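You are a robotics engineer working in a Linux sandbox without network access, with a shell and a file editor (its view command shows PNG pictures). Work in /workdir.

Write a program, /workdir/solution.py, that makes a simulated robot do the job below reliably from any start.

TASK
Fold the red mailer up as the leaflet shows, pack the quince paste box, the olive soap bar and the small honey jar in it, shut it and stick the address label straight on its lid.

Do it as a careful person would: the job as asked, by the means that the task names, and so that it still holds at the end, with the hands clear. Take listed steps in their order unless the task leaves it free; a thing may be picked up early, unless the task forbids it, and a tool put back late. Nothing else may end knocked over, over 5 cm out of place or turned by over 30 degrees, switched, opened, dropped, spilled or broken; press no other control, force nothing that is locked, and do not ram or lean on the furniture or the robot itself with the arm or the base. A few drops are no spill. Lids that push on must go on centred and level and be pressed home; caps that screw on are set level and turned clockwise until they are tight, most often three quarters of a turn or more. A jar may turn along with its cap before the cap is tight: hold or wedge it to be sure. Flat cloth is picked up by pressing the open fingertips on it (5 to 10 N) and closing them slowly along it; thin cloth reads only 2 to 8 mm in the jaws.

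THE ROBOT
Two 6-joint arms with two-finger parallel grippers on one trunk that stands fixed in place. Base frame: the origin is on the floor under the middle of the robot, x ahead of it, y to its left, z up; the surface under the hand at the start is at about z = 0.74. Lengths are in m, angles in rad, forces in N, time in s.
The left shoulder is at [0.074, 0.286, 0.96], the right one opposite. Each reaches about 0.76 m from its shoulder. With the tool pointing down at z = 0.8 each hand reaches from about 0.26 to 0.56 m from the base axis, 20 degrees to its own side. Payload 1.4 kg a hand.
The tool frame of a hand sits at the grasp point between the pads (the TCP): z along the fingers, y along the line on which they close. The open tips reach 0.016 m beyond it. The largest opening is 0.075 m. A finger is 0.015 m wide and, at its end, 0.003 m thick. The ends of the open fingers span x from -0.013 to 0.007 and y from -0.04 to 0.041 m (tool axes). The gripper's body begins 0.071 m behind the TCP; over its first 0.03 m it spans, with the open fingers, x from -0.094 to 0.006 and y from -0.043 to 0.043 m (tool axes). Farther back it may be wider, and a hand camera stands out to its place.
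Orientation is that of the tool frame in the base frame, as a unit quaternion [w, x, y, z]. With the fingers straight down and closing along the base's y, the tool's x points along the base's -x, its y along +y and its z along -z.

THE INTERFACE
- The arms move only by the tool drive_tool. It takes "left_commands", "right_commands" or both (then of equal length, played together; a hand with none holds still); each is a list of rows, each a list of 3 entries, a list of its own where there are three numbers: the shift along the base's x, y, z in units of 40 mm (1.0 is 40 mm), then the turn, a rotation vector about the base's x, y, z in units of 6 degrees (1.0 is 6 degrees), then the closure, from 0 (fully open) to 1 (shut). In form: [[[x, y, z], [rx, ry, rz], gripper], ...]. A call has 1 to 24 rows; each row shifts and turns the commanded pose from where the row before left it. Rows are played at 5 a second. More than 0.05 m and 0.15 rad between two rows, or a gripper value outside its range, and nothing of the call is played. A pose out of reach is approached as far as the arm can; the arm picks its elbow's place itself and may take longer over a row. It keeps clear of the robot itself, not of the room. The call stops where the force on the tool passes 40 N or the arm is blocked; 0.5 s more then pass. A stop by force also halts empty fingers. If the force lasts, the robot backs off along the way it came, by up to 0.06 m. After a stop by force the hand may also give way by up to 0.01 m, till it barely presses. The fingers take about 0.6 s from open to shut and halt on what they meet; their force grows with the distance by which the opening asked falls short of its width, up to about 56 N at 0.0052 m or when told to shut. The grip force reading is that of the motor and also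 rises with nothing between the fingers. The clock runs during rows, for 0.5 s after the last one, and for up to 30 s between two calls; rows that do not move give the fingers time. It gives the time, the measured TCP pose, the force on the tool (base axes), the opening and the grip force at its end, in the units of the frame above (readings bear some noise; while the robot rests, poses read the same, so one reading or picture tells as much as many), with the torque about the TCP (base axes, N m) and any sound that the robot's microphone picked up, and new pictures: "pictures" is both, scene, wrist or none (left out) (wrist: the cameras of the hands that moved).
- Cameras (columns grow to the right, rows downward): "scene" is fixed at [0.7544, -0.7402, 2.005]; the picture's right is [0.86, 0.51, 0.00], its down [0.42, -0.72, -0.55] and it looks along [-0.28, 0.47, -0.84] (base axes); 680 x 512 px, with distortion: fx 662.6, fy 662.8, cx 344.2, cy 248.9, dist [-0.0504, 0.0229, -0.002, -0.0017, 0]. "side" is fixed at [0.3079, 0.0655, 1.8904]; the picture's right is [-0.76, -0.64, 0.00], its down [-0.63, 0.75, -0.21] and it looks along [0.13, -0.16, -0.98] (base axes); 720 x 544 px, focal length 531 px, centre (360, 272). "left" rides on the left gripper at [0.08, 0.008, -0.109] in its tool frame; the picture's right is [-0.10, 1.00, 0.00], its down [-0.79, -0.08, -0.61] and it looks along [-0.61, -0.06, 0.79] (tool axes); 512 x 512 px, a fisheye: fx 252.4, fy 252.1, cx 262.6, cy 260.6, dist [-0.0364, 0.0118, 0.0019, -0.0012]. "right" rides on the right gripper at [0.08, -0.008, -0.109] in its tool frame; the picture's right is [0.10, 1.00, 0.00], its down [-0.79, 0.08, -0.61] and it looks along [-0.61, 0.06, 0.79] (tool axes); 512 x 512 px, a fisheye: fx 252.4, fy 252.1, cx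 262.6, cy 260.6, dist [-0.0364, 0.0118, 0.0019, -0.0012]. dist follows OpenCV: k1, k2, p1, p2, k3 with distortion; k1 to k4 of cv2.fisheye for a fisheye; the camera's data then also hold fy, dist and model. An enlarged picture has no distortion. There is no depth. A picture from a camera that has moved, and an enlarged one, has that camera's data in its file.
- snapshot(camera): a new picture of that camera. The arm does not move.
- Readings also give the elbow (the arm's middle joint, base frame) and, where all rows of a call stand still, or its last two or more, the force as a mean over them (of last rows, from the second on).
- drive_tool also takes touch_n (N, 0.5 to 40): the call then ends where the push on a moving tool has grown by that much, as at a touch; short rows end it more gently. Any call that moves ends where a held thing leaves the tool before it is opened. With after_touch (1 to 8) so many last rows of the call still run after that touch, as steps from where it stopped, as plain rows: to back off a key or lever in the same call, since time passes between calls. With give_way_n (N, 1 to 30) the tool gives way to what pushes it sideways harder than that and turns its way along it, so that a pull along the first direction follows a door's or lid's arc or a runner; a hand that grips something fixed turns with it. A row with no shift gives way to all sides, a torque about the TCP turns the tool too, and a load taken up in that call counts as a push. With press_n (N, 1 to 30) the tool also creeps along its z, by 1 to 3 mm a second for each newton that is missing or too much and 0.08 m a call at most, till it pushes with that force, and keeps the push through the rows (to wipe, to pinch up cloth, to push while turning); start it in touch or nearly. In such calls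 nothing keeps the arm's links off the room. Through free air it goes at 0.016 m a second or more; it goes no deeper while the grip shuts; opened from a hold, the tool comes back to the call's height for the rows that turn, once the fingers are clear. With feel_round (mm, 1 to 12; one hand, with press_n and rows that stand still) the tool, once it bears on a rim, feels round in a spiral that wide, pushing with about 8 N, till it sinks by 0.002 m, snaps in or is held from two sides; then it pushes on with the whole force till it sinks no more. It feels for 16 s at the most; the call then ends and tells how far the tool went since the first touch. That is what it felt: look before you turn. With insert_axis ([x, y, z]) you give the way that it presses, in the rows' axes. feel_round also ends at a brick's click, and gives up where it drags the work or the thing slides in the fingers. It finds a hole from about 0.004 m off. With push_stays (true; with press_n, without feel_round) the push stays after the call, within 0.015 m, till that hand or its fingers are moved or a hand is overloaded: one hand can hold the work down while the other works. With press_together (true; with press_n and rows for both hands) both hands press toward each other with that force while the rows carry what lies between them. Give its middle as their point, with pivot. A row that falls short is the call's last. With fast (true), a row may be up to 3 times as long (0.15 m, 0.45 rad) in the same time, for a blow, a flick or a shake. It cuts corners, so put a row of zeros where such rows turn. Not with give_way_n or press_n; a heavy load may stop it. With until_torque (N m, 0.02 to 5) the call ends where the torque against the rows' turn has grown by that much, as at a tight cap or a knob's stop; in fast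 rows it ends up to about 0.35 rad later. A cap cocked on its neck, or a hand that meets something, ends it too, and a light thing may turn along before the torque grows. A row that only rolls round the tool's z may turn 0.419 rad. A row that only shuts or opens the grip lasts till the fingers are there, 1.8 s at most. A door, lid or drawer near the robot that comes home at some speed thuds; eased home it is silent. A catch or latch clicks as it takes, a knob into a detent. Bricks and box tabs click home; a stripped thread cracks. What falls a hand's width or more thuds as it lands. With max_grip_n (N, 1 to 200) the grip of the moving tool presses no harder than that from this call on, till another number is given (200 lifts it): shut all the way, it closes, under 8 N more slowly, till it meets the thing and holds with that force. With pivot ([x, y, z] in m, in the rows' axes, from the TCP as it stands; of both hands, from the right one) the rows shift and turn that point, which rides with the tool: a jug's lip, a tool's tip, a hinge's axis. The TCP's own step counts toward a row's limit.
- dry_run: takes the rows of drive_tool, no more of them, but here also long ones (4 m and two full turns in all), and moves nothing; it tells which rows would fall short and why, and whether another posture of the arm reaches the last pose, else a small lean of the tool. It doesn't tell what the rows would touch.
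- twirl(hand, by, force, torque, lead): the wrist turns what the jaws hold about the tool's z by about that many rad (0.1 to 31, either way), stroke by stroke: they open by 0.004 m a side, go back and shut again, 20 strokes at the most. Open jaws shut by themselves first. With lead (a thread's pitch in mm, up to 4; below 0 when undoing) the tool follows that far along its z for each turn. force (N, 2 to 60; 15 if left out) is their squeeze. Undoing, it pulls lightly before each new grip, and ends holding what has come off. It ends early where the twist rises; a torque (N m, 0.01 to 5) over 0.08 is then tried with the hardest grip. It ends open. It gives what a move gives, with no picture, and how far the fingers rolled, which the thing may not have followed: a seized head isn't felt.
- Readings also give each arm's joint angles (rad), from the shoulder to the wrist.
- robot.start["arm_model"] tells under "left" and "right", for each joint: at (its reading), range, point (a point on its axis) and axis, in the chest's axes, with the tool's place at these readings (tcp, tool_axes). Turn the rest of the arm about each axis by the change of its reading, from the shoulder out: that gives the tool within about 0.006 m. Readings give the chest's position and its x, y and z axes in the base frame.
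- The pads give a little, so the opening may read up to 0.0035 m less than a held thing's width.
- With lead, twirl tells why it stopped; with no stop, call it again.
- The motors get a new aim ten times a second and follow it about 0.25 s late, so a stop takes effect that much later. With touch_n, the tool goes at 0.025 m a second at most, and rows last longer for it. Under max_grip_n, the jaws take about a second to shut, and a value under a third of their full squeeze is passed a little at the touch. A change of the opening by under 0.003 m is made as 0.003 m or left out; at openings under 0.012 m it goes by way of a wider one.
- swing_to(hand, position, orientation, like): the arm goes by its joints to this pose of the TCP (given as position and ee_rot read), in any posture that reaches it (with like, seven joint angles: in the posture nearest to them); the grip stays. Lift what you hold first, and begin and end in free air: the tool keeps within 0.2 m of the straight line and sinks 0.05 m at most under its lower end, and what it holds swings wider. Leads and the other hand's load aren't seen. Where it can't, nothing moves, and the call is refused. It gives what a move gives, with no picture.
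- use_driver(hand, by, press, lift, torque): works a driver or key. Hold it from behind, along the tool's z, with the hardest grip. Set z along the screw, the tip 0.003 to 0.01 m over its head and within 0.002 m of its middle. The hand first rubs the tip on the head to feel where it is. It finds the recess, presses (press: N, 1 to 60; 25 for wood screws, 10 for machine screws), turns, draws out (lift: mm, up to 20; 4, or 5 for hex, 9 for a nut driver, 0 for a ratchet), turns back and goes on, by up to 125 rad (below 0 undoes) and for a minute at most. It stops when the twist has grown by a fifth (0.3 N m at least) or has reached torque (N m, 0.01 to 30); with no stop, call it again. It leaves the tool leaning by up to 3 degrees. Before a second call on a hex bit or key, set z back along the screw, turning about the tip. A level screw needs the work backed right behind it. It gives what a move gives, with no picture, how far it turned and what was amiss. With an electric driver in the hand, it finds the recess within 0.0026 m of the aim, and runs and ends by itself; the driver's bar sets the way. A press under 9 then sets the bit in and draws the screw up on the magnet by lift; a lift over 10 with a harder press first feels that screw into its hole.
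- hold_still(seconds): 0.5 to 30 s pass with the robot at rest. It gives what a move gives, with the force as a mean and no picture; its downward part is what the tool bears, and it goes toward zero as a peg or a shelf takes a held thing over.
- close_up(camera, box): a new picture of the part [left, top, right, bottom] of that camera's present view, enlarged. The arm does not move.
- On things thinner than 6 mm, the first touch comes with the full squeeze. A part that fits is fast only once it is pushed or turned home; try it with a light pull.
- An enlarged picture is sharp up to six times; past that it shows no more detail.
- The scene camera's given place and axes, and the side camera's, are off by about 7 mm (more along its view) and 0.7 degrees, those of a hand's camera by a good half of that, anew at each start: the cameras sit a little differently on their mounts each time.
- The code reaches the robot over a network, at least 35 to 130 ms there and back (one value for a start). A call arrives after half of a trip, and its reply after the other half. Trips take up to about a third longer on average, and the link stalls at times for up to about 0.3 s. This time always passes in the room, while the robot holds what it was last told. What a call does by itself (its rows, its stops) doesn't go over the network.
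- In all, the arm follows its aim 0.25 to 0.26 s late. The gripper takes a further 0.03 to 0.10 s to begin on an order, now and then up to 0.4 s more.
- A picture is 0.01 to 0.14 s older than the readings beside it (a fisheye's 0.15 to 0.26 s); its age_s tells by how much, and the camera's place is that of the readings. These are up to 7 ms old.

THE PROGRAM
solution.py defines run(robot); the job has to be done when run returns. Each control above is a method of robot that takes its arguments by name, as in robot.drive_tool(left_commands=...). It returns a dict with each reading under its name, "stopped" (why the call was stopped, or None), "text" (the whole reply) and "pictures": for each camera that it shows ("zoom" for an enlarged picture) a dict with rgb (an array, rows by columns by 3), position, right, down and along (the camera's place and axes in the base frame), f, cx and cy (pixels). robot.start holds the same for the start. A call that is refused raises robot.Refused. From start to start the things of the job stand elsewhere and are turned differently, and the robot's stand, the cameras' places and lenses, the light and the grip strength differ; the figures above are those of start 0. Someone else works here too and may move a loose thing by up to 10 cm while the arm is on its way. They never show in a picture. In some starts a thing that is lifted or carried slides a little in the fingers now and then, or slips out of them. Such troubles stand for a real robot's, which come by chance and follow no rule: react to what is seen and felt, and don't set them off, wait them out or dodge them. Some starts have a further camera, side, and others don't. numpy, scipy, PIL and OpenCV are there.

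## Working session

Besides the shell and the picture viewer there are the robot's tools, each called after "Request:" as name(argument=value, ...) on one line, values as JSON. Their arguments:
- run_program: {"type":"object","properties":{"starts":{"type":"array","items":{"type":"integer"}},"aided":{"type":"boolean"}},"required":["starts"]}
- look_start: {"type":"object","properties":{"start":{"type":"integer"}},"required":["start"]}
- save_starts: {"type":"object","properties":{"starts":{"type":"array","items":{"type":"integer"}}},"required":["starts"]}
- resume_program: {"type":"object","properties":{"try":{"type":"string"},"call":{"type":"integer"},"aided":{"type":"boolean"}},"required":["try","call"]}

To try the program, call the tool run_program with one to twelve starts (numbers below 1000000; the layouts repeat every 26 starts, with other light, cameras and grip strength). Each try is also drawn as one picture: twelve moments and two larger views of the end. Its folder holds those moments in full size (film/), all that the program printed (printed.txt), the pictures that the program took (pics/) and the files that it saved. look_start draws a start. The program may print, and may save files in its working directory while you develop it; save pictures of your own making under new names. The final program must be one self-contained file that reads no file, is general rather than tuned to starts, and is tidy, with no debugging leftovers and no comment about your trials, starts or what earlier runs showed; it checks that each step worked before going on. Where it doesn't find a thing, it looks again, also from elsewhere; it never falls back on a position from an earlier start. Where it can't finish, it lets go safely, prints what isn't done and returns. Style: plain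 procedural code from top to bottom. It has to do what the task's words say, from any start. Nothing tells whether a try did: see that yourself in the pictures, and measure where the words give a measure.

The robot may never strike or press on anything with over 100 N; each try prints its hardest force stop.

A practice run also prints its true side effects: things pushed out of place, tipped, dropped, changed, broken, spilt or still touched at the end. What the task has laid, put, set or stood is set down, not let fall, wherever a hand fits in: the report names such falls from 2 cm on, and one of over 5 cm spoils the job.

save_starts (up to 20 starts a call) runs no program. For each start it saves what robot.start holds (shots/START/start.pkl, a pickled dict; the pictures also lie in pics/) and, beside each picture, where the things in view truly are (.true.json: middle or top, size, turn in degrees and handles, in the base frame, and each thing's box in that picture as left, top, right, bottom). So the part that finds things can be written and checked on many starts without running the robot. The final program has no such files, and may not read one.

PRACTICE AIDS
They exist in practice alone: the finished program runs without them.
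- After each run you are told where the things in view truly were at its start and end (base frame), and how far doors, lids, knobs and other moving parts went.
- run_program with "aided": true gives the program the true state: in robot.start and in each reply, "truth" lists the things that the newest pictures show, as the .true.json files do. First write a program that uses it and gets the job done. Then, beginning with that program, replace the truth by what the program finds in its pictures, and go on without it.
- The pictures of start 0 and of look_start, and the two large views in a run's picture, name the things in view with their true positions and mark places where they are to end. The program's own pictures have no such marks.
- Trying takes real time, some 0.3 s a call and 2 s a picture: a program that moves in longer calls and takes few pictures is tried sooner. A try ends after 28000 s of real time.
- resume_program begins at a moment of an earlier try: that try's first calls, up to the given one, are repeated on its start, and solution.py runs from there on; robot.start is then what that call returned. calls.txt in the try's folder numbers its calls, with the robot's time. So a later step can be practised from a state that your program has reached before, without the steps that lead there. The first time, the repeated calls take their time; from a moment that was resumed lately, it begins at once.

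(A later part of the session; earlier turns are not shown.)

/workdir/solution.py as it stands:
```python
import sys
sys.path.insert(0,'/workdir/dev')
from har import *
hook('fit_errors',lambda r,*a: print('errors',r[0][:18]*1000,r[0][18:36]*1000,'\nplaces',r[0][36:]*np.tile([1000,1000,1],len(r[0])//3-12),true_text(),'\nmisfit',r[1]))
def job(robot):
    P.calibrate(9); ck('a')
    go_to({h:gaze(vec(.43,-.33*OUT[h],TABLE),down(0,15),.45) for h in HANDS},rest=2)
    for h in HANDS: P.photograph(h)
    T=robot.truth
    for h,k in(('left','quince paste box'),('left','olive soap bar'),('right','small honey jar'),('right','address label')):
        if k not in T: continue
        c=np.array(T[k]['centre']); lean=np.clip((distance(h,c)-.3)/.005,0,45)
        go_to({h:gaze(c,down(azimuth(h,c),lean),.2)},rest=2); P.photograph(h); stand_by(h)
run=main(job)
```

```bash
cd /workdir; cat dev/shut.py; echo -------; cat dev/label.py; echo ------; cat dev/dry.py; echo -----; cat dev/show.py; cat dev/lay.py; ls runs | tail -30
```

```text
from fold import *
SLOTS={'quince paste box':('left',(-43,4),90,32,45,18,8),'olive soap bar':('left',(26,-18),0,10,42,18,8),'small honey jar':('right',(36,28),90,40,44,38,14)}
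def margin(hand,p,R,at=TIP):
    q=reach(hand,p,R,at); return -1 if q is None else np.minimum(q-S[hand]['low'],S[hand]['high']-q).min()
def pack(name,centre,yaw):
    hand,(x,y),slot_yaw,lean,wide,tall,grip_n=SLOTS[name]; at=corner(lean); z=max(4,tall-24)*MM
    p=vec(*centre[:2],TABLE+z)
    yaws=[yaw,yaw+180] if tall<30 else [azimuth(hand,p)]
    R=max([down(a,lean) for a in yaws],key=lambda R:margin(hand,p,R,at)); p=p-R[:,0]*vec(1,1,0)*-0.004
    travel(hand,p+.08*Z,R,0,at); follow({hand:[way_point(p+.03*Z,at=at)]},rest=0); settle(hand)
    follow({hand:[way_point(p,at=at)]},speed=.06); follow({hand:[way_point(grip=1,at=at)]},rest=4,max_grip_n=grip_n); brief('grip',hand)
    follow({hand:[way_point(p+.10*Z,at=at)]},rest=0,carrying=True)
    R=held(slot_yaw,lean); p=spot(x,y,3)+z*Z-R[:,0]*vec(1,1,0)*-0.004
    travel(hand,at_side(hand,225,-35,115),R,at=at,carrying=True)
    follow({hand:[way_point(spot(x,min(y,0)-10,110),at=at)]},speed=.15,rest=0,carrying=True)
    follow({hand:[way_point(p+.06*Z,at=at),way_point(p+.03*Z,at=at)]},speed=.08,rest=0,carrying=True); settle(hand)
    follow({hand:[way_point(p,at=at),way_point(push=-1.5*Z,at=at)]},speed=.04,rest=2); brief('set',hand)
    follow({hand:[way_point(grip=closure(wide+8),push=0*Z,at=at)]},rest=2,max_grip_n=200)
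    follow({hand:[way_point(p+.04*Z,at=at),way_point(spot(x,min(y,0)-10,110),at=at),way_point(at_side(hand,225,-35,115),at=at)]},rest=0)
def lid_axes(b):
    """along the lid from its hinge, and its inner normal, at b degrees from shut"""
    return vec(0,*heading(180-b)),vec(0,*heading(270-b))
HINGE=vec(0,62.5,64.5)
def wing_point(hand,b,w,r,d,off=0):
    along,inner=lid_axes(b); c,s=heading(w); out=c*X+s*inner; normal=c*inner-s*X
    return HINGE+87*X+r*along+d*out-off*normal,along,out,normal
def side_way(hand,v): return way(OUT[hand]*v[0],*v[1:])
def go_to(points): follow({h:route(h,w['p'],w['R'],w['grip'],w['at']) for h,w in points.items()},speed=.22,rest=0)
def wing_pinch(hand,b,w,opening,back=0,moment=0,slant=50,r=82,d=38):
    p,along,out,normal=wing_point(hand,b,w,r,d); c,s=heading(slant); axis=c*along+s*out
    R=tool_axes(side_way(hand,-axis),side_way(hand,normal))
    if R[:,0]@side_way(hand,out)<0: R=R@about(Z,180)
    return way_point(at_side(hand,*(p+back*axis)),R,closure(opening),0*Z,twist=moment*cross(side_way(hand,out),side_way(hand,normal)))
def rim_point(hand,s,z,push=(0,0)):
    return way_point(at_side(hand,s,-28,z),mirrored(hand,0,18,55),closure(40),way(OUT[hand]*push[0],0,push[1]),corner(18)+OUT[hand]*20*MM*Y)
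def hold_rim(hand):
    go_to({hand:rim_point(hand,150,110)}); follow({hand:[rim_point(hand,90,95),rim_point(hand,86,66),rim_point(hand,82,60),rim_point(hand,82,60,(0,-16))]},speed=.1); brief('hold',hand)
def leave_rim(hand):
    follow({hand:[rim_point(hand,83,61),rim_point(hand,100,85),rim_point(hand,170,110)]},speed=.15,rest=0)
def both(f,steps): return {hand:[f(hand,*x) for x in steps] for hand in HANDS}
def crease_wing(hand,b,top=88):
    W=lambda *a,**k: wing_pinch(hand,*a,**k)
    go_to({hand:W(b,0,55,50)}); follow({hand:[W(b,0,55)]},speed=.1); follow({hand:[W(b,0,0)]},rest=3); brief('pinch',hand)
    follow({hand:[W(top,w,0,0,.2) for w in(15,30,50,70,90,110,122,130)]},speed=.18,rest=15); brief('turned',hand)
    follow({hand:[W(top,w,0) for w in (110,90,74)]},speed=.18,rest=0)
    follow({hand:[W(top,72,30),W(top,70,30,50),W(top,55,30,70)]},speed=.15,rest=0); brief('off',hand)
def tuck_pinch(hand,b,t,opening,back=0,moment=0,press=0,a=36,x=15,slant=38):
    hinge=HINGE+119.7*lid_axes(b)[0]; out,normal=lid_axes(b-t); c,s=heading(slant); axis=c*out+s*X
    R=tool_axes(side_way(hand,-axis),side_way(hand,normal))
    if R[:,0]@side_way(hand,s*out-c*X)>0: R=R@about(Z,180)
    return way_point(at_side(hand,*(hinge+a*out+x*X+back*axis)),R,closure(opening),-press*Z,twist=moment*way(1,0))
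def crease_tuck(hand,b):
    T=lambda *a,**k: tuck_pinch(hand,*a,**k)
    go_to({hand:T(b,13,55,50)}); follow({hand:[T(b,13,55)]},speed=.1); follow({hand:[T(b,13,0)]},rest=3); brief('hold',hand)
    follow({hand:[T(b,t,0,moment=.25) for b,t in((98,25),(101,45),(105,68),(110,90),(116,110))]},speed=.15,rest=15); brief('turned',hand)
    follow({hand:[T(100,80,0),T(88,62,0)]},speed=.15,rest=0)
def lid_fork(hand,b,w=90,push=0,press=0,off=0,up=0):
    c,s=heading(np.interp(b,[25,80],[10,60])); u,v=heading(np.interp(b,[40,80],[44,55]))
    p,along,out,normal=wing_point(hand,b,w,85,39*v,1.5); inner=lid_axes(b)[1]
    R=tool_axes(side_way(hand,-c*(v*X-u*inner)-s*along),side_way(hand,u*X+v*inner))
    if R[:,0]@side_way(hand,along)<0: R=R@about(Z,180)
    low=np.sign(R[:,1]@side_way(hand,X))
    return way_point(at_side(hand,*(p+off*X-up*inner)),R,closure(40),side_way(hand,press*inner-push*X),TIP+low*20*MM*Y)
def lower_lid():
    T=lambda *a,**k: tuck_pinch('right',*a,**k)
    leave_rim('left'); follow({'right':[T(78,60,0,press=2),T(66,58,0,press=4)]},speed=.12,rest=12); brief('lowered','right')
    follow({'right':[T(77,60,0),T(78,60,40),T(78,60,40,70)]},speed=.15,rest=0); brief('off','right')
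def enter_wings(b):
    F=lid_fork
    go_to({h:F(h,b,74,off=45,up=8) for h in HANDS}); follow(both(F,[(b,74,0,0,8,8),(b,74,0,.3,2)]),speed=.08); brief('fork','left')
    for steps in([(b,96,2.5,.5)],[(a,96,2.5,1.5) for a in np.linspace(b,45,4)[1:]],[(35,96,2.5,2),(24,94,2.5,2.5)]):
        follow(both(F,steps),speed=.06,rest=3); brief('wings','left')
    follow(both(F,[(24,90,0,2.5)]),rest=25); brief('wings','left'); follow(both(F,[(35,90,0,0,5,5),(40,90,0,0,45,40)]),speed=.1,rest=0); brief('wings','left')
def back_stop(y=70,z=52,push=0,s=10):
    return way_point(spot(s,y,z),held(180,50,5),1,way(0,-push),corner(38))
def tuck_push(b,t,a,opening,off=0,push=0,x=-8):
    out,normal=lid_axes(b-t); p=HINGE+119.7*lid_axes(b)[0]+a*out-(2+off)*normal+x*X
    return way_point(spot(*p),held(0,28,30),closure(opening),way(*(push*unit(HINGE+x*X-p))),corner(28)-opening/2*MM*Y)
def lid_push(b,opening,roll,press=0,up=0,x=-8):
    along,inner=lid_axes(b)
    return way_point(spot(*(HINGE+92*along-(1.5+up)*inner+x*X)),held(0,28,roll),closure(opening),way(*(press*inner)),corner(28)+opening/2*MM*Y)
def shut_lid(b):
    K=tuck_push
    go_to({'right':back_stop(100,100,s=150)}); follow({'right':[back_stop(90,70),back_stop(80),back_stop(71)]},speed=.1); brief('stop','right')
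    go_to({'left':K(b,60,36,48,40,x=-140)}); follow({'left':[K(b,60,36,48,35),K(b,60,36,48,8)]},speed=.12)
    lag=0*Z; B,o=S['box']; stop=back_stop()
    for x in[(b-4,66,37,48,0,.5),(43,78,37,46,0,1.5),(40,90,36,44,0,2.5),(38,101,35,41,0,3),(35,111,33,38,0,3.5),(33,114,32,36,0,3.5),(26,114,32,36,0,3.5),(20,113,32,36,0,3.5),(16,112,32,36,0,3.5)]:
        w=K(*x); follow({'left':[{**w,'p':w['p']+lag}],'right':[{**stop,'push':way(0,-x[-1])}]},speed=.06)
        e=tip('left',w['at'])-w['p']; lag=np.clip(lag-.7*e,-.02,.02); shift=(tip('right',stop['at'])-stop['p'])@B[:,1]
        S['box']=B,o+shift*B[:,1]; brief(f'tuck {B.T@e*1000} {shift*1000:.0f}','left')
def press_lid():
    follow({'left':[lid_push(16,40,20,2),lid_push(15,52,3,2.5)],'right':[back_stop(70),back_stop(85)]},speed=.06); brief('free','left')
    follow({'left':[lid_push(8,60,3,4)],'right':[back_stop(95,90)]},speed=.06); brief('half','left')
    follow({'left':[lid_push(0,70,3,6),lid_push(0,70,3,14)]},speed=.06,rest=25); brief('pressed','left')
    follow({'left':[lid_push(0,70,3),lid_push(0,70,3,0,70)]},speed=.1,rest=15); brief('done','left')
    S['reading']=S['robot'].hold_still(seconds=20); brief('later','left')
-------
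from shut import *
def lab():
    t=S['robot'].truth.get('address label'); return f"{(np.array(t['centre'])*1000).round()} sz{(np.array(t['size'])*1000).round()} y{t['yaw']} t{t['tilt']} z{t['foot_top_z']} n{t['n']}" if t else ''
def label_grip(az,pitch,skew,flip): return down(az,90-pitch)@about(X,skew)@about(Z,90*flip)
def shot(cam,name):
    r=S['robot'].snapshot(camera=cam); cv2.imwrite(name+'.png',r['pictures'][cam]['rgb'][:,:,::-1]); return r['pictures'][cam]
def zshot(cam,p,half,name):
    r=zoom(cam,p,half); cv2.imwrite(name+'.png',r['pictures']['zoom']['rgb'][:,:,::-1])
LID=66.0
def label_way(y,z,pitch,opening=0,skew=0,flip=-1,push=0):
    return way_point(spot(0,y,LID+z),S['box'][0]@label_grip(90,pitch,skew,flip),closure(opening),-push*Z)
def dab(hand,y,z,opening=40,push=0):
    return way_point(spot(0,y,LID+z),held(90,-15,0),closure(opening),-push*Z,corner(-15))
def dab(x,y,z,opening=0,push=0,lean=25):
    return way_point(spot(x,y,LID+z),held(0,lean,0),closure(opening),-push*Z,corner(lean))
------
"""offline dry run: plays step functions on an ideal robot and reports clearances to the panels"""
import sys; sys.path.insert(0,'/workdir/dev')
import core, fold, geom, pickle
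from fold import *
from geom import frames, pdist, PAN
F2=geom.FING[::5]; B2=geom.BODY[::3]
WR=np.vstack([geom.hull_cloud([(-44+35*np.cos(a),35*np.sin(a),z) for a in np.arange(8)*np.pi/4 for z in(-190,-230)],12)])
ANG={}; LIM=[15]; SKIP=set(); rec={h:[] for h in HANDS}; _order=core.order
def order(arm,goal,push,twist):
    q=_order(arm,goal,push,twist); rec[arm['hand']].append((arm['aim'].copy(),S['miss'])); S['miss']=0; return q
def send(orders,grips,**o):
    B,org=S['box']; T=frames(ANG); import traceback; fr=[f for f in traceback.extract_stack()[:-1] if f.name not in('follow','move','travel','<module>')]
    tag=f'{fr[-1].name}:{fr[-1].lineno}' if fr else 'top'
    for h in orders:
        arm=S[h]; worst={}; n=len(rec[h])
        for i,(q,miss) in enumerate(rec[h]):
            p,R=true_chain(arm,q)[:2]; w=75*(1-grips[h][min(i,len(grips[h])-1)])
            C=np.vstack([F2+[0,w/2,0],F2*[1,-1,1]-[0,w/2,0],B2,WR]); P=((C*MM@R.T+p-org)@B)/MM
            vals={k:pdist(P,k,T)[0] for k in PAN if k not in SKIP and k!='base'}; vals={k:(d.min(),C[d.argmin()]) for k,d in vals.items()}
            cam=p+R@vec(.08,0,-.115)
            vals['arms']=(clearance(h,q)/MM-8,None); vals['miss']=(LIM[0]-(miss>1e-3)*(LIM[0]+miss/MM),None)
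            if cam[2]<.94: vals['cam']=(cam[0]/MM-195,None)
            for k,(d,c) in vals.items():
                if d<LIM[0] and d<worst.get(k,(99,))[0]: worst[k]=d,i,c
        print(f'{tag} {h[0]} n{n}',' '.join(f"{k}={d:.0f}#{i}"+('' if c is None else '@'+','.join(str(int(x)) for x in c)) for k,(d,i,c) in worst.items()))
        rec[h].clear(); arm['sent']=orders[h][-1]; arm['grip']=grips[h][-1]
        q=np.zeros(7); q[JOINTS]=arm['aim']; S['reading'][h+'_joint angles']=q
core.order=order; core.send=send
for name in('true_box','brief','settle','sb'): setattr(fold,name,lambda *a,**k:None)
fold.angles=lambda:''
def setup(x,y,yaw,start=6):
    st=pickle.load(open(f'/workdir/shots/{start}/start.pkl','rb')); S['reading']=dict(st); S['miss']=0
    for h in HANDS: S[h]=new_arm(st,h)
    S['box']=box_frame(x,y,yaw)
def put(hand,p,R,grip=1,at=TIP):
    arm=S[hand]; q=reach(hand,p,R,at); arm.update(aim=q,sent=q,goal=(p-R@at,R),grip=grip); r=np.zeros(7); r[JOINTS]=q; S['reading'][hand+'_joint angles']=r
def state(**a): ANG.update(a)
-----
import cv2,numpy as np,prog as P
def overlay(view,state,path=None,k=2,crop=True,outlines=None):
    im=cv2.resize(view['rgb'][:,:,::-1].clip(0,255).astype('u1'),None,fx=k,fy=k,interpolation=cv2.INTER_CUBIC); U=[]
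    if state is not None:
        o,p,out=P.seen_edges(view,P.panel_frames(state)); off,_,ok,sh=P.find_edges(view,view['red'],p,out,2); U=P.project(view,p)
        for u,a,b,c in zip(U,off,ok,sh): cv2.circle(im,tuple(((u+.5)*k).astype(int)),1,(0,255,0) if b and abs(a)<1.2 else (255,0,0) if c else (0,255,255),-1)
    for o in outlines or []:
        U=P.project(view,o); cv2.polylines(im,[((U+.5)*k).astype(np.int32)],True,(255,255,0),1)
    if crop and len(U):
        c=(U.max(0)+U.min(0))/2; h=np.ptp(U,axis=0).max()/2+15; im=cv2.getRectSubPix(im,(int(2*h*k),)*2,tuple(c*k))
    if path: cv2.imwrite(path,im)
    return im
def sheet(ims,path,cols,w):
    ims=[cv2.resize(i,(w,w*i.shape[0]//i.shape[1]),interpolation=cv2.INTER_AREA) for i in ims]; H=max(i.shape[0] for i in ims); ims=[np.pad(i,((0,H-i.shape[0]),(0,0),(0,0))) for i in ims]
    while len(ims)%cols: ims.append(ims[0]*0)
    cv2.imwrite(path,np.vstack([np.hstack(ims[i:i+cols]) for i in range(0,len(ims),cols)]))
import json,glob,sys,pickle; sys.path.insert(0,'dev')
import numpy as np, cv2
from vis import OUT,proj,camR
def truth(n):
    T={}
    for f in glob.glob(f'shots/{n}/pics/*.true.json'):
        for t in json.load(open(f))['things']: T[t['name']]=t
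    return T
if __name__=='__main__':
  ims=[]
  for n in range(20):
    s=pickle.load(open(f'shots/{n}/start.pkl','rb')); T=truth(n)
    c=s['pictures']['side']; K=0.004
    ys,xs=np.meshgrid(np.arange(.66,-.66,-K),np.arange(.95,0.05,-K))
    P=np.stack([xs,ys,0*xs+.74],-1); u=proj(c,(P-c['position'])@camR(c)).astype('f4')
    im=cv2.remap(c['rgb'][:,:,::-1],u[...,0],u[...,1],1)
    px=lambda p:np.stack([(.66-p[...,1])/K,(.95-p[...,0])/K],-1).round().astype(np.int32)
    def rect(t,sz=None,off=(0,0),col=(255,255,0)):
        a=np.radians(t['yaw']); R=np.array([[np.cos(a),-np.sin(a)],[np.sin(a),np.cos(a)]]); sz=sz or t['size'][:2]
        q=(np.array([[1,1],[1,-1],[-1,-1],[-1,1]])*np.array(sz)/2+off)@R.T+t['centre'][:2]; cv2.polylines(im,[px(q)],True,col,1)
    for k in('quince paste box','olive soap bar','small honey jar','address label'):
        if k in T: rect(T[k])
    if 'address label' in T: rect(T['address label'],(.12,.118),(0,.04),(0,255,0))
    m=T['red mailer']; a=np.radians(m['yaw']); R=np.array([[np.cos(a),-np.sin(a)],[np.sin(a),np.cos(a)]]); cv2.polylines(im,[px(OUT@R.T+m['centre'][:2])],True,(0,255,255),1)
    for x in(.2,.4,.6,.8):
        for y in(-.4,-.2,0,.2,.4): cv2.circle(im,tuple(map(int,px(np.array([x,y])))),1,(255,0,0),-1)
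    cv2.putText(im,str(n),(3,14),0,.5,(255,255,255),2); ims.append(im)
  cv2.imwrite('pics/lay.png',np.vstack([np.hstack(ims[i:i+5]) for i in range(0,20,5)]))
050_start6
051_start6
052_start6
053_start6
054_start6
055_start6
056_start6
057_start6
058_start6
059_start6
060_start6
061_start6
062_start6
063_start6
064_start6
065_start6
066_start6
067_start6
068_start6
069_start6
070_start6
071_start6
072_start6
073_start6
074_start6
075_start6
076_start13
076_start3
076_start6
076_start9
```

```bash
cd /workdir; ls runs/075_start6 runs/073_start6; for r in 074 075; do echo "--- $r"; cat runs/${r}_start6/*.py 2>/dev/null | head -40; done; cat dev/dbg.py; cat dev/v3.py
```

```text
runs/073_start6:
calls.txt
ck_o.pkl
ck_z.pkl
film
film.png
log.pkl
printed.txt
solution.py

runs/075_start6:
a0.png
a1.png
a21.png
a23.png
a4.png
a5.png
a6.png
a7.png
a8.png
calls.txt
ck_r.pkl
ck_s.pkl
ck_z.pkl
film
film.png
log.pkl
pics
printed.txt
solution.py
--- 074
import sys
sys.path.insert(0,'/workdir/dev')
from label import *
@main
def run(robot):
    begin(robot,'/workdir/runs/073_start6/ck_z.pkl'); true_box(); S['quiet']=1
    follow({h:[way_point(tip(h)+.06*Z)] for h in HANDS},rest=0); stow(*HANDS); ck('p')
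    c=vec(.532,-.446,.815); az=-24; u=vec(*heading(az),0)
    zshot('scene',c,.09,'a0')
    travel('right',c-.03*u+.07*Z,down(az,15),0); shot('right','a1')
    R=label_grip(az,30,0,-1); p=c-.0285*u
    travel('right',p-.05*u+.04*Z,R,closure(24)); follow({'right':[way_point(p-.03*u+.004*Z)]}); settle('right'); shot('right','a2')
    follow({'right':[way_point(p)]},speed=.05); settle('right'); shot('right','a3'); st('at','right'); print(lab()); ck('q')
    move('right',grip=1,rest=4,max_grip_n=15); shot('right','a4'); st('grip','right'); zshot('scene',c,.09,'a5'); print(lab())
    follow({'right':[way_point(p+.02*Z+.004*u),way_point(p+.04*Z+.015*u)]},speed=.04); shot('right','a6'); st('up','right'); print(lab())
    follow({'right':[way_point(p+.12*Z+.015*u)]},speed=.05); shot('right','a7'); st('up','right'); zshot('scene',c+.08*Z,.09,'a8'); print(lab())
--- 075
import sys
sys.path.insert(0,'/workdir/dev')
from label import *
@main
def run(robot):
    begin(robot,'/workdir/runs/074_start6/ck_z.pkl'); S['box']=box_frame(.370,.021,-94); S['quiet']=1
    W=label_way; c=spot(0,0,66)
    go_to({'left':dab(-150,60,90)})
    go_to({'right':W(-15,100,30)}); follow({'right':[W(-15,55,30)]}); settle('right'); ck('r'); print(lab())
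    shot('left','a0'); zshot('scene',c,.09,'a1')
    for i,(y,z) in enumerate([(-15,40),(-22,25),(-27,10),(-27,5)]):
        follow({'right':[W(y,z,30)]},speed=.04); settle('right'); sb('down','right'); print(lab())
        if i in(1,3): shot('left',f'a2{i}')
    ck('s')
    follow({'left':[dab(0,22,40),dab(0,22,8)]}); follow({'left':[dab(0,22,0),dab(0,22,0,0,8)]},speed=.04,rest=3); sb('press','left'); print(lab()); shot('right','a4')
    follow({'right':[W(-27,8,30,8)]},rest=2,max_grip_n=200); shot('right','a5'); print(lab())
    follow({'right':[W(-50,10,30,8),W(-60,30,30,8)]},speed=.04); sb('away','right'); shot('right','a6'); print(lab())
    follow({'left':[dab(0,22,0),dab(-20,22,60)]},speed=.06); shot('left','a7'); print(lab()); zshot('scene',c,.09,'a8')
import pickle, time, copy, os
from core import *
np.set_printoptions(precision=1,suppress=True,linewidth=220)
class Spy:
    def __init__(s,robot,n0=0): s._r=robot; s.n=n0; s.log=[]; s.start=robot.start; s.Refused=robot.Refused; s.truth={}; s.t0=time.time(); s.note(robot.start)
    def note(s,r):
        for t in r.get('truth',[]): s.truth[t['name'].replace('red mailer ','')]=dict(t,n=s.n)
    def __getattr__(s,k):
        f=getattr(s._r,k)
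        def g(**a):
            r=f(**a); s.n+=1; s.note(r); r.pop('truth',None)
            s.log.append(dict(n=s.n,call=k,r={x:y for x,y in r.items() if x!='pictures'},arms={h:{x:np.copy(S[h][x]) for x in('aim','sent','way','push','trim')} for h in HANDS if h in S}))
            if r.get('stopped'): print('  !! call',s.n,'stopped',r['stopped'])
            for line in r.get('text','').split('\n'):
                if 'out of reach' in line and k!='dry_run': print('  !! call',s.n,line[:260])
            for line in r.get('text','').split('\n'):
                if k in('drive_tool','hold_still') and not line.startswith(('left','right','chest','time','stopped')) and line.strip(): print('  ~~ call',s.n,line[:150])
            return r
        return g
def begin(robot,ck=None,n=None):
    if ck:
        d=pickle.load(open(ck,'rb')); S.update(d); S['robot']=Spy(robot,n or d['n']); S['reading']={**S['reading'],**robot.start}
    else:
        S['robot']=Spy(robot); S['reading']=robot.start; S['start']=robot.start
        for h in HANDS: S[h]=new_arm(robot.start,h)
def ck(name):
    d={k:v for k,v in S.items() if k!='robot'}; d['n']=S['robot'].n
    pickle.dump(d,open(f'ck_{name}.pkl','wb')); print(f'== ck {name} call {d["n"]} t={S["reading"].get("time_s")} real={time.time()-S["robot"].t0:.0f}')
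def end(): pickle.dump(S['robot'].log,open('log.pkl','wb'))
SH=dict(zip(['front wall','back wall','left front ear','right front ear','left back ear','right back ear','left outer wall','left wall top','left inner wall','right outer wall','right wall top','right inner wall','lid','left lid wing','right lid wing','tuck flap'],'F B lf rf lb rb LO LT LI RO RT RI lid lw rw tk'.split()))
QUIET={'F':90,'B':90,'lf':90,'rf':90,'lb':90,'rb':90,'LO':90,'RO':90,'LT':92,'RT':92,'LI':87,'RI':87}
def angles():
    T=S['robot'].truth; n=max([t['n'] for t in T.values()]+[0]); s=' '.join(f"{v}={T[k]['now']:.0f}" for k,v in SH.items() if k in T and T[k]['n']==n and abs(T[k]['now'])>0.5 and not(S.get('quiet') and abs(T[k]['now']-QUIET.get(v,999))<4))
    m=T.get('red mailer')
    return s+(f" box{(np.array(m['centre'])*1000).round().astype(int).tolist()} y{m['yaw']:.0f} t{m['tilt']}" if m else '')
def st(tag,*hands,frame=None):
    s=f'[{S["robot"].n}] {tag}:'
    for h in hands:
        p,R=pose(h); a=aimed(h)[0]; B,o=frame if frame else (np.eye(3),np.zeros(3))
        s+=f' {h[0]} {B.T@(tip(h)-o)*1000} e{B.T@(p-a)*1000} r{B.T@np.degrees(turn_of(R@aimed(h)[1].T))} F{B.T@force(h)} w{width(h)*1000:.1f}'
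    print(' '.join(s.split()),angles(),f'MISS{S["miss"]*1000:.0f}' if S.get('miss',0)>1e-3 else ''); S['miss']=0
def zoom(cam,p,half):
    c=S['start']['pictures'][cam]; v=np.array(p)-c['position']; z=v@c['along']; u=v@c['right']/z*c['f']+c['cx']; w=v@c['down']/z*c['f']+c['cy']; hw=half/z*c['f']
    H,W=c['rgb'].shape[:2]
    return S['robot'].close_up(camera=cam,box=[max(0,int(u-hw*1.33)),max(0,int(w-hw)),min(W,int(u+hw*1.33)),min(H,int(w+hw))])
def main(f):
    def run(robot):
        try: f(robot)
        except (Balked,Trouble) as e:
            import traceback; print(''.join(traceback.format_tb(e.__traceback__)[1:3]),repr(e))
        finally: end(); ck('z')
    return run
def setup6(robot):
    begin(robot); E=pickle.load(open('/workdir/dev/err6.pkl','rb'))
    for h in HANDS: S[h]['errors']=E[h]; S[h]['goal']=pose(h)
import sys,pickle; sys.path.insert(0,'dev')
from har import *; import glob; np.set_printoptions(precision=2)
D=[pickle.load(open(f,'rb')) for f in sys.argv[1:]]
SAG0,BL0=P.SAG.copy(),P.BACKLASH.copy()
def res1(C,v):
    S.update({h:C[h] for h in HANDS}); parts=[]
    for sightings,place in zip(C['rounds'],v[36:].reshape(-1,3)):
        B,o=box_frame(*place)
        for s in sightings:
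            p,R=camera_pose(s,v[18*HANDS.index(s['arm']):][:18]); parts.append(s['weight']@np.r_[p-o-B@s['p'],turn_of(R@(B@s['R']).T)])
    return np.r_[v[:36]/np.tile(ERROR_SPREAD,2),np.ravel(parts)]
def setg(g): P.SAG[:]=SAG0+g[:6]*1e-3; P.BACKLASH[:]=BL0+g[6:]*1e-3
A=[];b=[];tot=0;K=[]
for C in D:
    v=np.r_[C['left']['errors'],C['right']['errors'],np.ravel(C['places'])]; setg(np.zeros(12)); r=res1(C,v); sc=np.r_[ERROR_SPREAD,ERROR_SPREAD,[.01,.01,1]*len(C['places'])]
    J=np.array([(res1(C,v+e*sc*1e-2)-r)/1e-2 for e in np.eye(len(v))]).T; G=[]
    for e in np.eye(12): setg(e*.1); G.append((res1(C,v)-r)/.1)
    G=np.array(G).T; Pj=np.eye(len(r))-J@np.linalg.pinv(J); A.append(Pj@G); b.append(Pj@r); K.append((v,sc,J,G,r))
A=np.vstack(A); b=np.concatenate(b); print('chi2',b@b,len(b))
for name,idx in(('sag',[1,2,3,4,5]),('bl',range(6,12)),('all',[1,2,3,4,5,*range(6,12)])):
    idx=list(idx); g=np.zeros(12); g[idx]=np.linalg.lstsq(A[:,idx],-b,rcond=None)[0]; print(name,((b+A@g)**2).sum(),np.round(g[idx]+np.r_[SAG0,BL0][idx]*1e3,2),np.sqrt(np.diag(np.linalg.inv(A[:,idx].T@A[:,idx]))).round(2))
E=np.array([(v-np.linalg.pinv(J)@(r+G@g)*sc)[:36] for v,sc,J,G,r in K]).reshape(-1,18)*1000; print(E.mean(0),'\n',E.std(0))
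```

View /workdir/pics/lay.png

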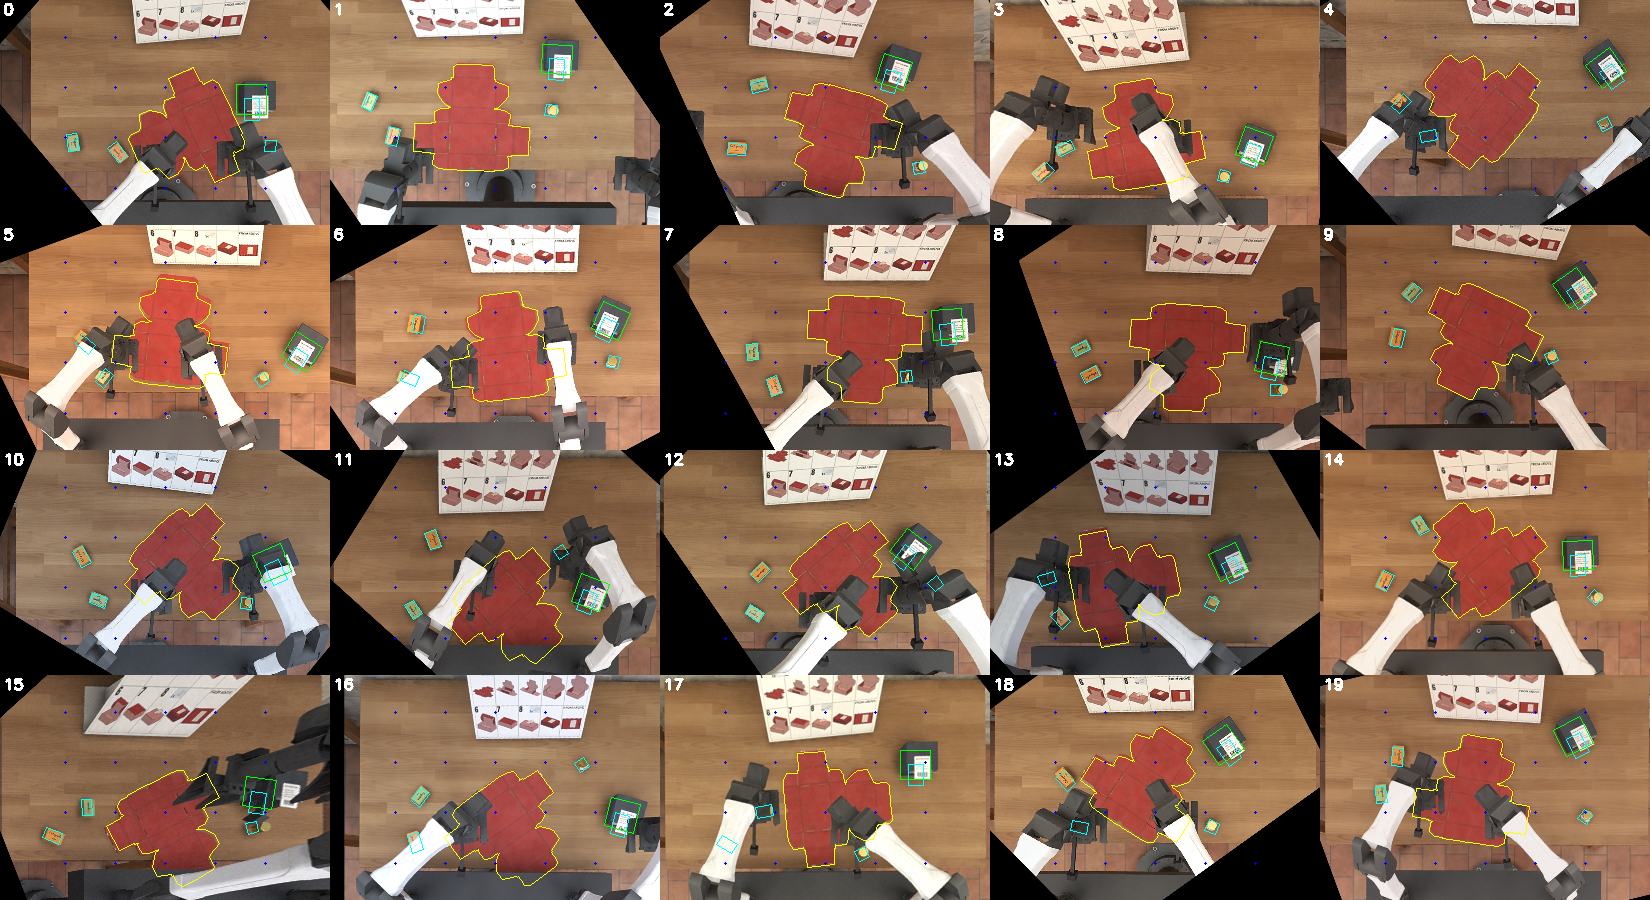

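```bash
cd /workdir; for r in 049 050 051; do echo "--- $r"; grep -v '^import\|^sys\|^from\|^@main' runs/${r}_start6/solution.py | cut -c1-260; grep -v 'curl\|bend' runs/${r}_start6/printed.txt | cut -c1-150 | head -24; done
```

```text
--- 049
def run(robot):
    begin(robot,'/workdir/runs/027_start6/ck_b.pkl'); true_box()
    back_wall(); ck('c'); front_wall(); ck('d')
    carry(.465,.03,-90); lift_sides(); ck('e')
    hold_base('right'); true_box(); fold_ears('left'); leave_base('right')
    hold_base('left',press=20); true_box(); fold_ears('right'); true_box()
    ck('f')
    hand='right'; roll_side(hand)
    ck('g')
    follow({hand:[fork(hand,91,28,9,25,4,(-4,0))]},speed=.05,rest=3); brief('pinch',hand)
    move(hand,grip=1,rest=4); brief('full',hand)
    follow({hand:[fork(hand,91,33,0,25,0,(0,-20))]},speed=.05,rest=3); brief('down',hand)
    follow({hand:[way_point(grip=1)]},rest=4,max_grip_n=14); brief('light',hand)
    follow({hand:[fork(hand,91,30,0,25,0,(0,0))]},speed=.05,rest=1,max_grip_n=200)
    follow({hand:[way_point(grip=closure(25))]},rest=4,pictures='wrist'); brief('open',hand)
s1 [ -6   2 183] e [-6 -3  0] w0 F=16 B=101 lid=10 tk=19 box[402, -54, 741] y-2 t0 
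rel [  7 142  59] e [ 6  1 -4] w0 F=16 B=97 lb=-43 rb=-43 lid=-7 box[402, -54, 741] y-2 t0 
== ck c call 73 t=156.1 real=48
hold [-41  27   5] e [-8  4 -2] w0 F=16 B=88 lb=-43 lid=-7 box[483, -60, 742] y-15 t0 
rel [ -22 -114   82] e [ 3  1 -3] w0 F=15 B=78 lb=-23 LT=1 LI=1 lid=-9 lw=-2 box[481, -109, 742] y-18 t1 
== ck d call 87 t=184.5 real=83
  File "solution.py", line 8, in run
    carry(.465,.03,-90); lift_sides(); ck('e')
    ~~~~~^^^^^^^^^^^^^^
  File "/workdir/dev/fold.py", line 180, in carry
    travel('left',spot(0,-61.5,100),held(0,15),closure(40)); follow({'left':[way_point(spot(0,-61.5,33))]},speed=.1); settle('left')
    ~~~~~~^^^^^^^^^^^^^^^^^^^^^^^^^^^^^^^^^^^^^^^^^^^^^^^^^
 Trouble('unreachable left [ 457.  -157.8  840. ]')
--- 050
def run(robot):
    begin(robot,'/workdir/runs/049_start6/ck_c.pkl'); true_box()
    front_wall(); ck('d')
    carry(.465,.03,-90); lift_sides(); ck('e')
    hold_base('right'); true_box(); fold_ears('left'); leave_base('right')
    hold_base('left',press=20); true_box(); fold_ears('right'); true_box()
    ck('f')
    hand='right'; roll_side(hand)
    ck('g')
    follow({hand:[fork(hand,91,28,9,25,4,(-4,0))]},speed=.05,rest=3); brief('pinch',hand)
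    move(hand,grip=1,rest=4); brief('full',hand)
    follow({hand:[fork(hand,91,33,0,25,0,(0,-20))]},speed=.05,rest=3); brief('down',hand)
    follow({hand:[way_point(grip=1)]},rest=4,max_grip_n=14); brief('light',hand)
    follow({hand:[fork(hand,91,30,0,25,0,(0,0))]},speed=.05,rest=1,max_grip_n=200)
    follow({hand:[way_point(grip=closure(25))]},rest=4,pictures='wrist'); brief('open',hand)
hold [-47  20   5] e [-4  0 -1] w0 F=16 B=97 lb=-43 lid=-7 box[402, -54, 741] y-2 t0 
rel [  28 -112   85] e [ 3  3 -1] w0 F=96 B=96 lf=-44 rf=-44 lb=-43 lid=-7 box[405, -49, 741] y0 t0 
== ck d call 87 t=184.7 real=35
pinch [ -6 -57  30] e [-6  4 -3] w3 F=89 B=93 lf=-44 rf=-44 lb=-43 lid=-7 box[405, -42, 742] y0 t0 
turned [  2 -61  35] e [2 0 2] w3 F=88 B=85 lf=-44 rf=-44 lb=-41 LO=1 lid=-8 box[464, 22, 745] y-90 t2 
rolled [-181    1   23] e [ 5 -1 -4] w63 F=88 B=85 lf=-44 lb=-41 LT=9 LI=33 lid=-7 box[464, 22, 742] y-90 t0 
  !! call 110 stopped stopped in row 9 (left hand): the held thing left the tool; the commanded pose is now the measured one
rolled [184  -4  23] e [-2 -6 -4] w62 lf=-44 rf=-44 rb=-43 LI=13 RT=7 RI=36 box[465, 18, 742] y-90 t0 
== ck e call 124 t=250.5 real=107
front [-59 -41  14] e [ 3 -3 -2] w0 F=86 B=85 lf=167 rf=-44 lb=-41 rb=-43 box[467, 21, 741] y-91 t0 
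back [-65  30   6] e [ -6 -12  -9] w0 F=86 B=82 lf=112 rf=-44 lb=107 rb=-42 box[478, 13, 741] y-97 t0 
rel [-203    9   97] e [-2  9  2] w0 F=86 B=82 lf=95 rf=-44 rb=-42 LI=13 box[478, 13, 741] y-97 t0 
front [ 57 -32  20] e [-6  5  4] w0 F=66 B=82 lf=95 rf=172 lb=58 LO=1 RI=15 box[494, 22, 742] y-91 t0 
back [57 50 23] e [-2  7  7] w0 F=66 B=82 lf=95 rf=101 lb=58 rb=-42 LO=1 box[494, 22, 742] y-91 t0 
rel [201   5  95] e [1 5 0] w0 F=66 B=82 lf=95 rf=98 lb=58 LO=1 RI=15 box[494, 22, 742] y-91 t0 
== ck f call 143 t=311.0 real=186
lift [121   3 111] e [-5 -1  4] w0 F=66 lf=95 rf=98 lb=58 LO=1 RO=67 RT=8 RI=26 box[494, 22, 742] y-91 t0 
== ck g call 155 t=337.6 real=226
pinch [73 21 59] e [-21  16  27] w32 F=68 lf=95 rf=90 lb=58 rb=-24 LO=1 RO=90 RT=8 RI=109 box[504, 30, 743] y-86 t2 
full [74 19 58] e [-20  14  26] w31 F=69 B=71 lf=95 rf=90 lb=58 rb=-34 LO=1 RO=90 RT=9 RI=110 box[504, 30, 744] y-86 t3 
down [79 16 51] e [-11  11  14] w30 F=70 B=74 lf=95 rf=90 lb=58 rb=-34 LO=1 RO=90 RT=12 RI=110 box[504, 31, 743] y-86 t1 
light [77 15 51] e [-13  10  15] w32 F=70 B=74 lf=95 rf=93 lb=58 rb=-34 LO=1 RO=91 RT=14 RI=105 box[504, 31, 743] y-86 t1 
open [76 19 58] e [-14  14  24] w30 F=72 lf=95 rf=90 lb=58 rb=-35 LO=1 RO=90 RT=14 RI=109 box[504, 31, 743] y-86 t2 
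--- 051
def run(robot):
    begin(robot,'/workdir/runs/050_start6/ck_e.pkl'); true_box()
    hold_base('right',press=20); true_box(); fold_ears('left'); leave_base('right'); true_box()
    hold_base('left',press=20); true_box(); fold_ears('right'); true_box()
    hand='right'; seat_ears(hand); true_box(); ck('f')
    roll_side(hand)
    ck('g')
    follow({hand:[fork(hand,91,28,9,25,4,(-4,0))]},speed=.05,rest=3); brief('pinch',hand)
    move(hand,grip=1,rest=4); brief('full',hand)
    follow({hand:[fork(hand,91,33,0,25,0,(0,-20))]},speed=.05,rest=3); brief('down',hand)
    follow({hand:[way_point(grip=1)]},rest=4,max_grip_n=14); brief('light',hand)
    follow({hand:[fork(hand,91,30,0,25,0,(0,0))]},speed=.05,rest=1,max_grip_n=200)
    follow({hand:[way_point(grip=closure(25))]},rest=4,pictures='wrist'); brief('open',hand)
front [-65 -41  25] e [ 1 -1 -3] w0 F=84 B=85 lf=164 rf=-44 rb=-43 LI=13 box[468, 21, 741] y-92 t0 
back [-65  45  24] e [-2  0 -4] w0 F=84 B=84 lf=93 rf=-44 lb=147 box[468, 21, 741] y-92 t0 
rel [-202    9   96] e [-2  8  1] w0 F=84 B=84 rf=-44 rb=-43 LI=13 box[468, 21, 741] y-92 t0 
front [ 64 -42  25] e [-2 -2 -3] w0 F=84 B=84 lf=92 rf=167 lb=83 RI=15 box[470, 21, 741] y-91 t0 
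back [63 46 29] e [0 2 1] w0 F=83 B=80 lf=92 rf=95 lb=83 rb=148 box[470, 22, 741] y-91 t0 
rel [201   6  92] e [ 1  5 -3] w0 F=83 B=80 lf=92 lb=83 rb=83 RI=15 box[470, 22, 741] y-91 t0 
ear [96 27 29] e [ 1 -4 -4] w4 F=83 B=80 lf=92 rf=95 lb=83 rb=88 RI=15 box[470, 22, 741] y-91 t0 
seated [95 21 20] e [ 0 -4  1] w4 F=83 B=90 lf=92 rf=95 lb=83 rb=92 RI=15 box[470, 22, 741] y-91 t0 
open [94 20 13] e [-1 -5 -6] w45 F=88 B=90 lf=92 rf=115 lb=83 rb=83 RI=15 box[470, 22, 741] y-91 t0 
ear [ 97 -35  29] e [ 2 -3 -4] w4 F=77 B=90 lf=92 rf=88 lb=83 rb=83 box[470, 21, 741] y-91 t0 
seated [ 95 -29  23] e [ 0 -4  4] w4 F=86 B=90 lf=92 rf=90 lb=83 rb=83 box[470, 21, 741] y-91 t0 
open [ 97 -24  13] e [ 2  1 -6] w45 F=81 B=90 lf=92 rf=90 lb=83 rb=83 RI=15 box[470, 21, 741] y-91 t0 
== ck f call 153 t=333.6 real=126
lift [119   4 112] e [-7  0  5] w0 F=81 B=88 lf=92 rf=90 lb=83 RO=67 RT=9 RI=27 box[470, 21, 741] y-91 t0 
== ck g call 165 t=354.4 real=158
pinch [89  8 39] e [-7  4  8] w15 F=84 B=88 lf=92 rf=92 lb=83 rb=90 RO=90 RT=80 RI=87 box[470, 22, 741] y-91 t0 
full [88  7 39] e [-7  3  8] w15 F=84 B=88 lf=92 rf=92 lb=83 rb=90 RO=90 RT=80 RI=87 box[470, 22, 741] y-91 t0 
down [93  4 36] e [2 0 0] w15 F=84 B=88 lf=92 rf=92 lb=83 rb=90 RO=90 RT=79 RI=89 box[470, 22, 741] y-91 t0 
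light [92  4 36] e [1 0 0] w15 F=84 B=88 lf=92 rf=92 lb=83 rb=90 RO=90 RT=78 RI=89 box[470, 22, 741] y-91 t0 
open [88  9 39] e [-3  4  6] w25 F=84 B=88 lf=92 rf=89 lb=83 rb=89 RO=89 RT=72 RI=82 box[470, 22, 741] y-91 t0 
```

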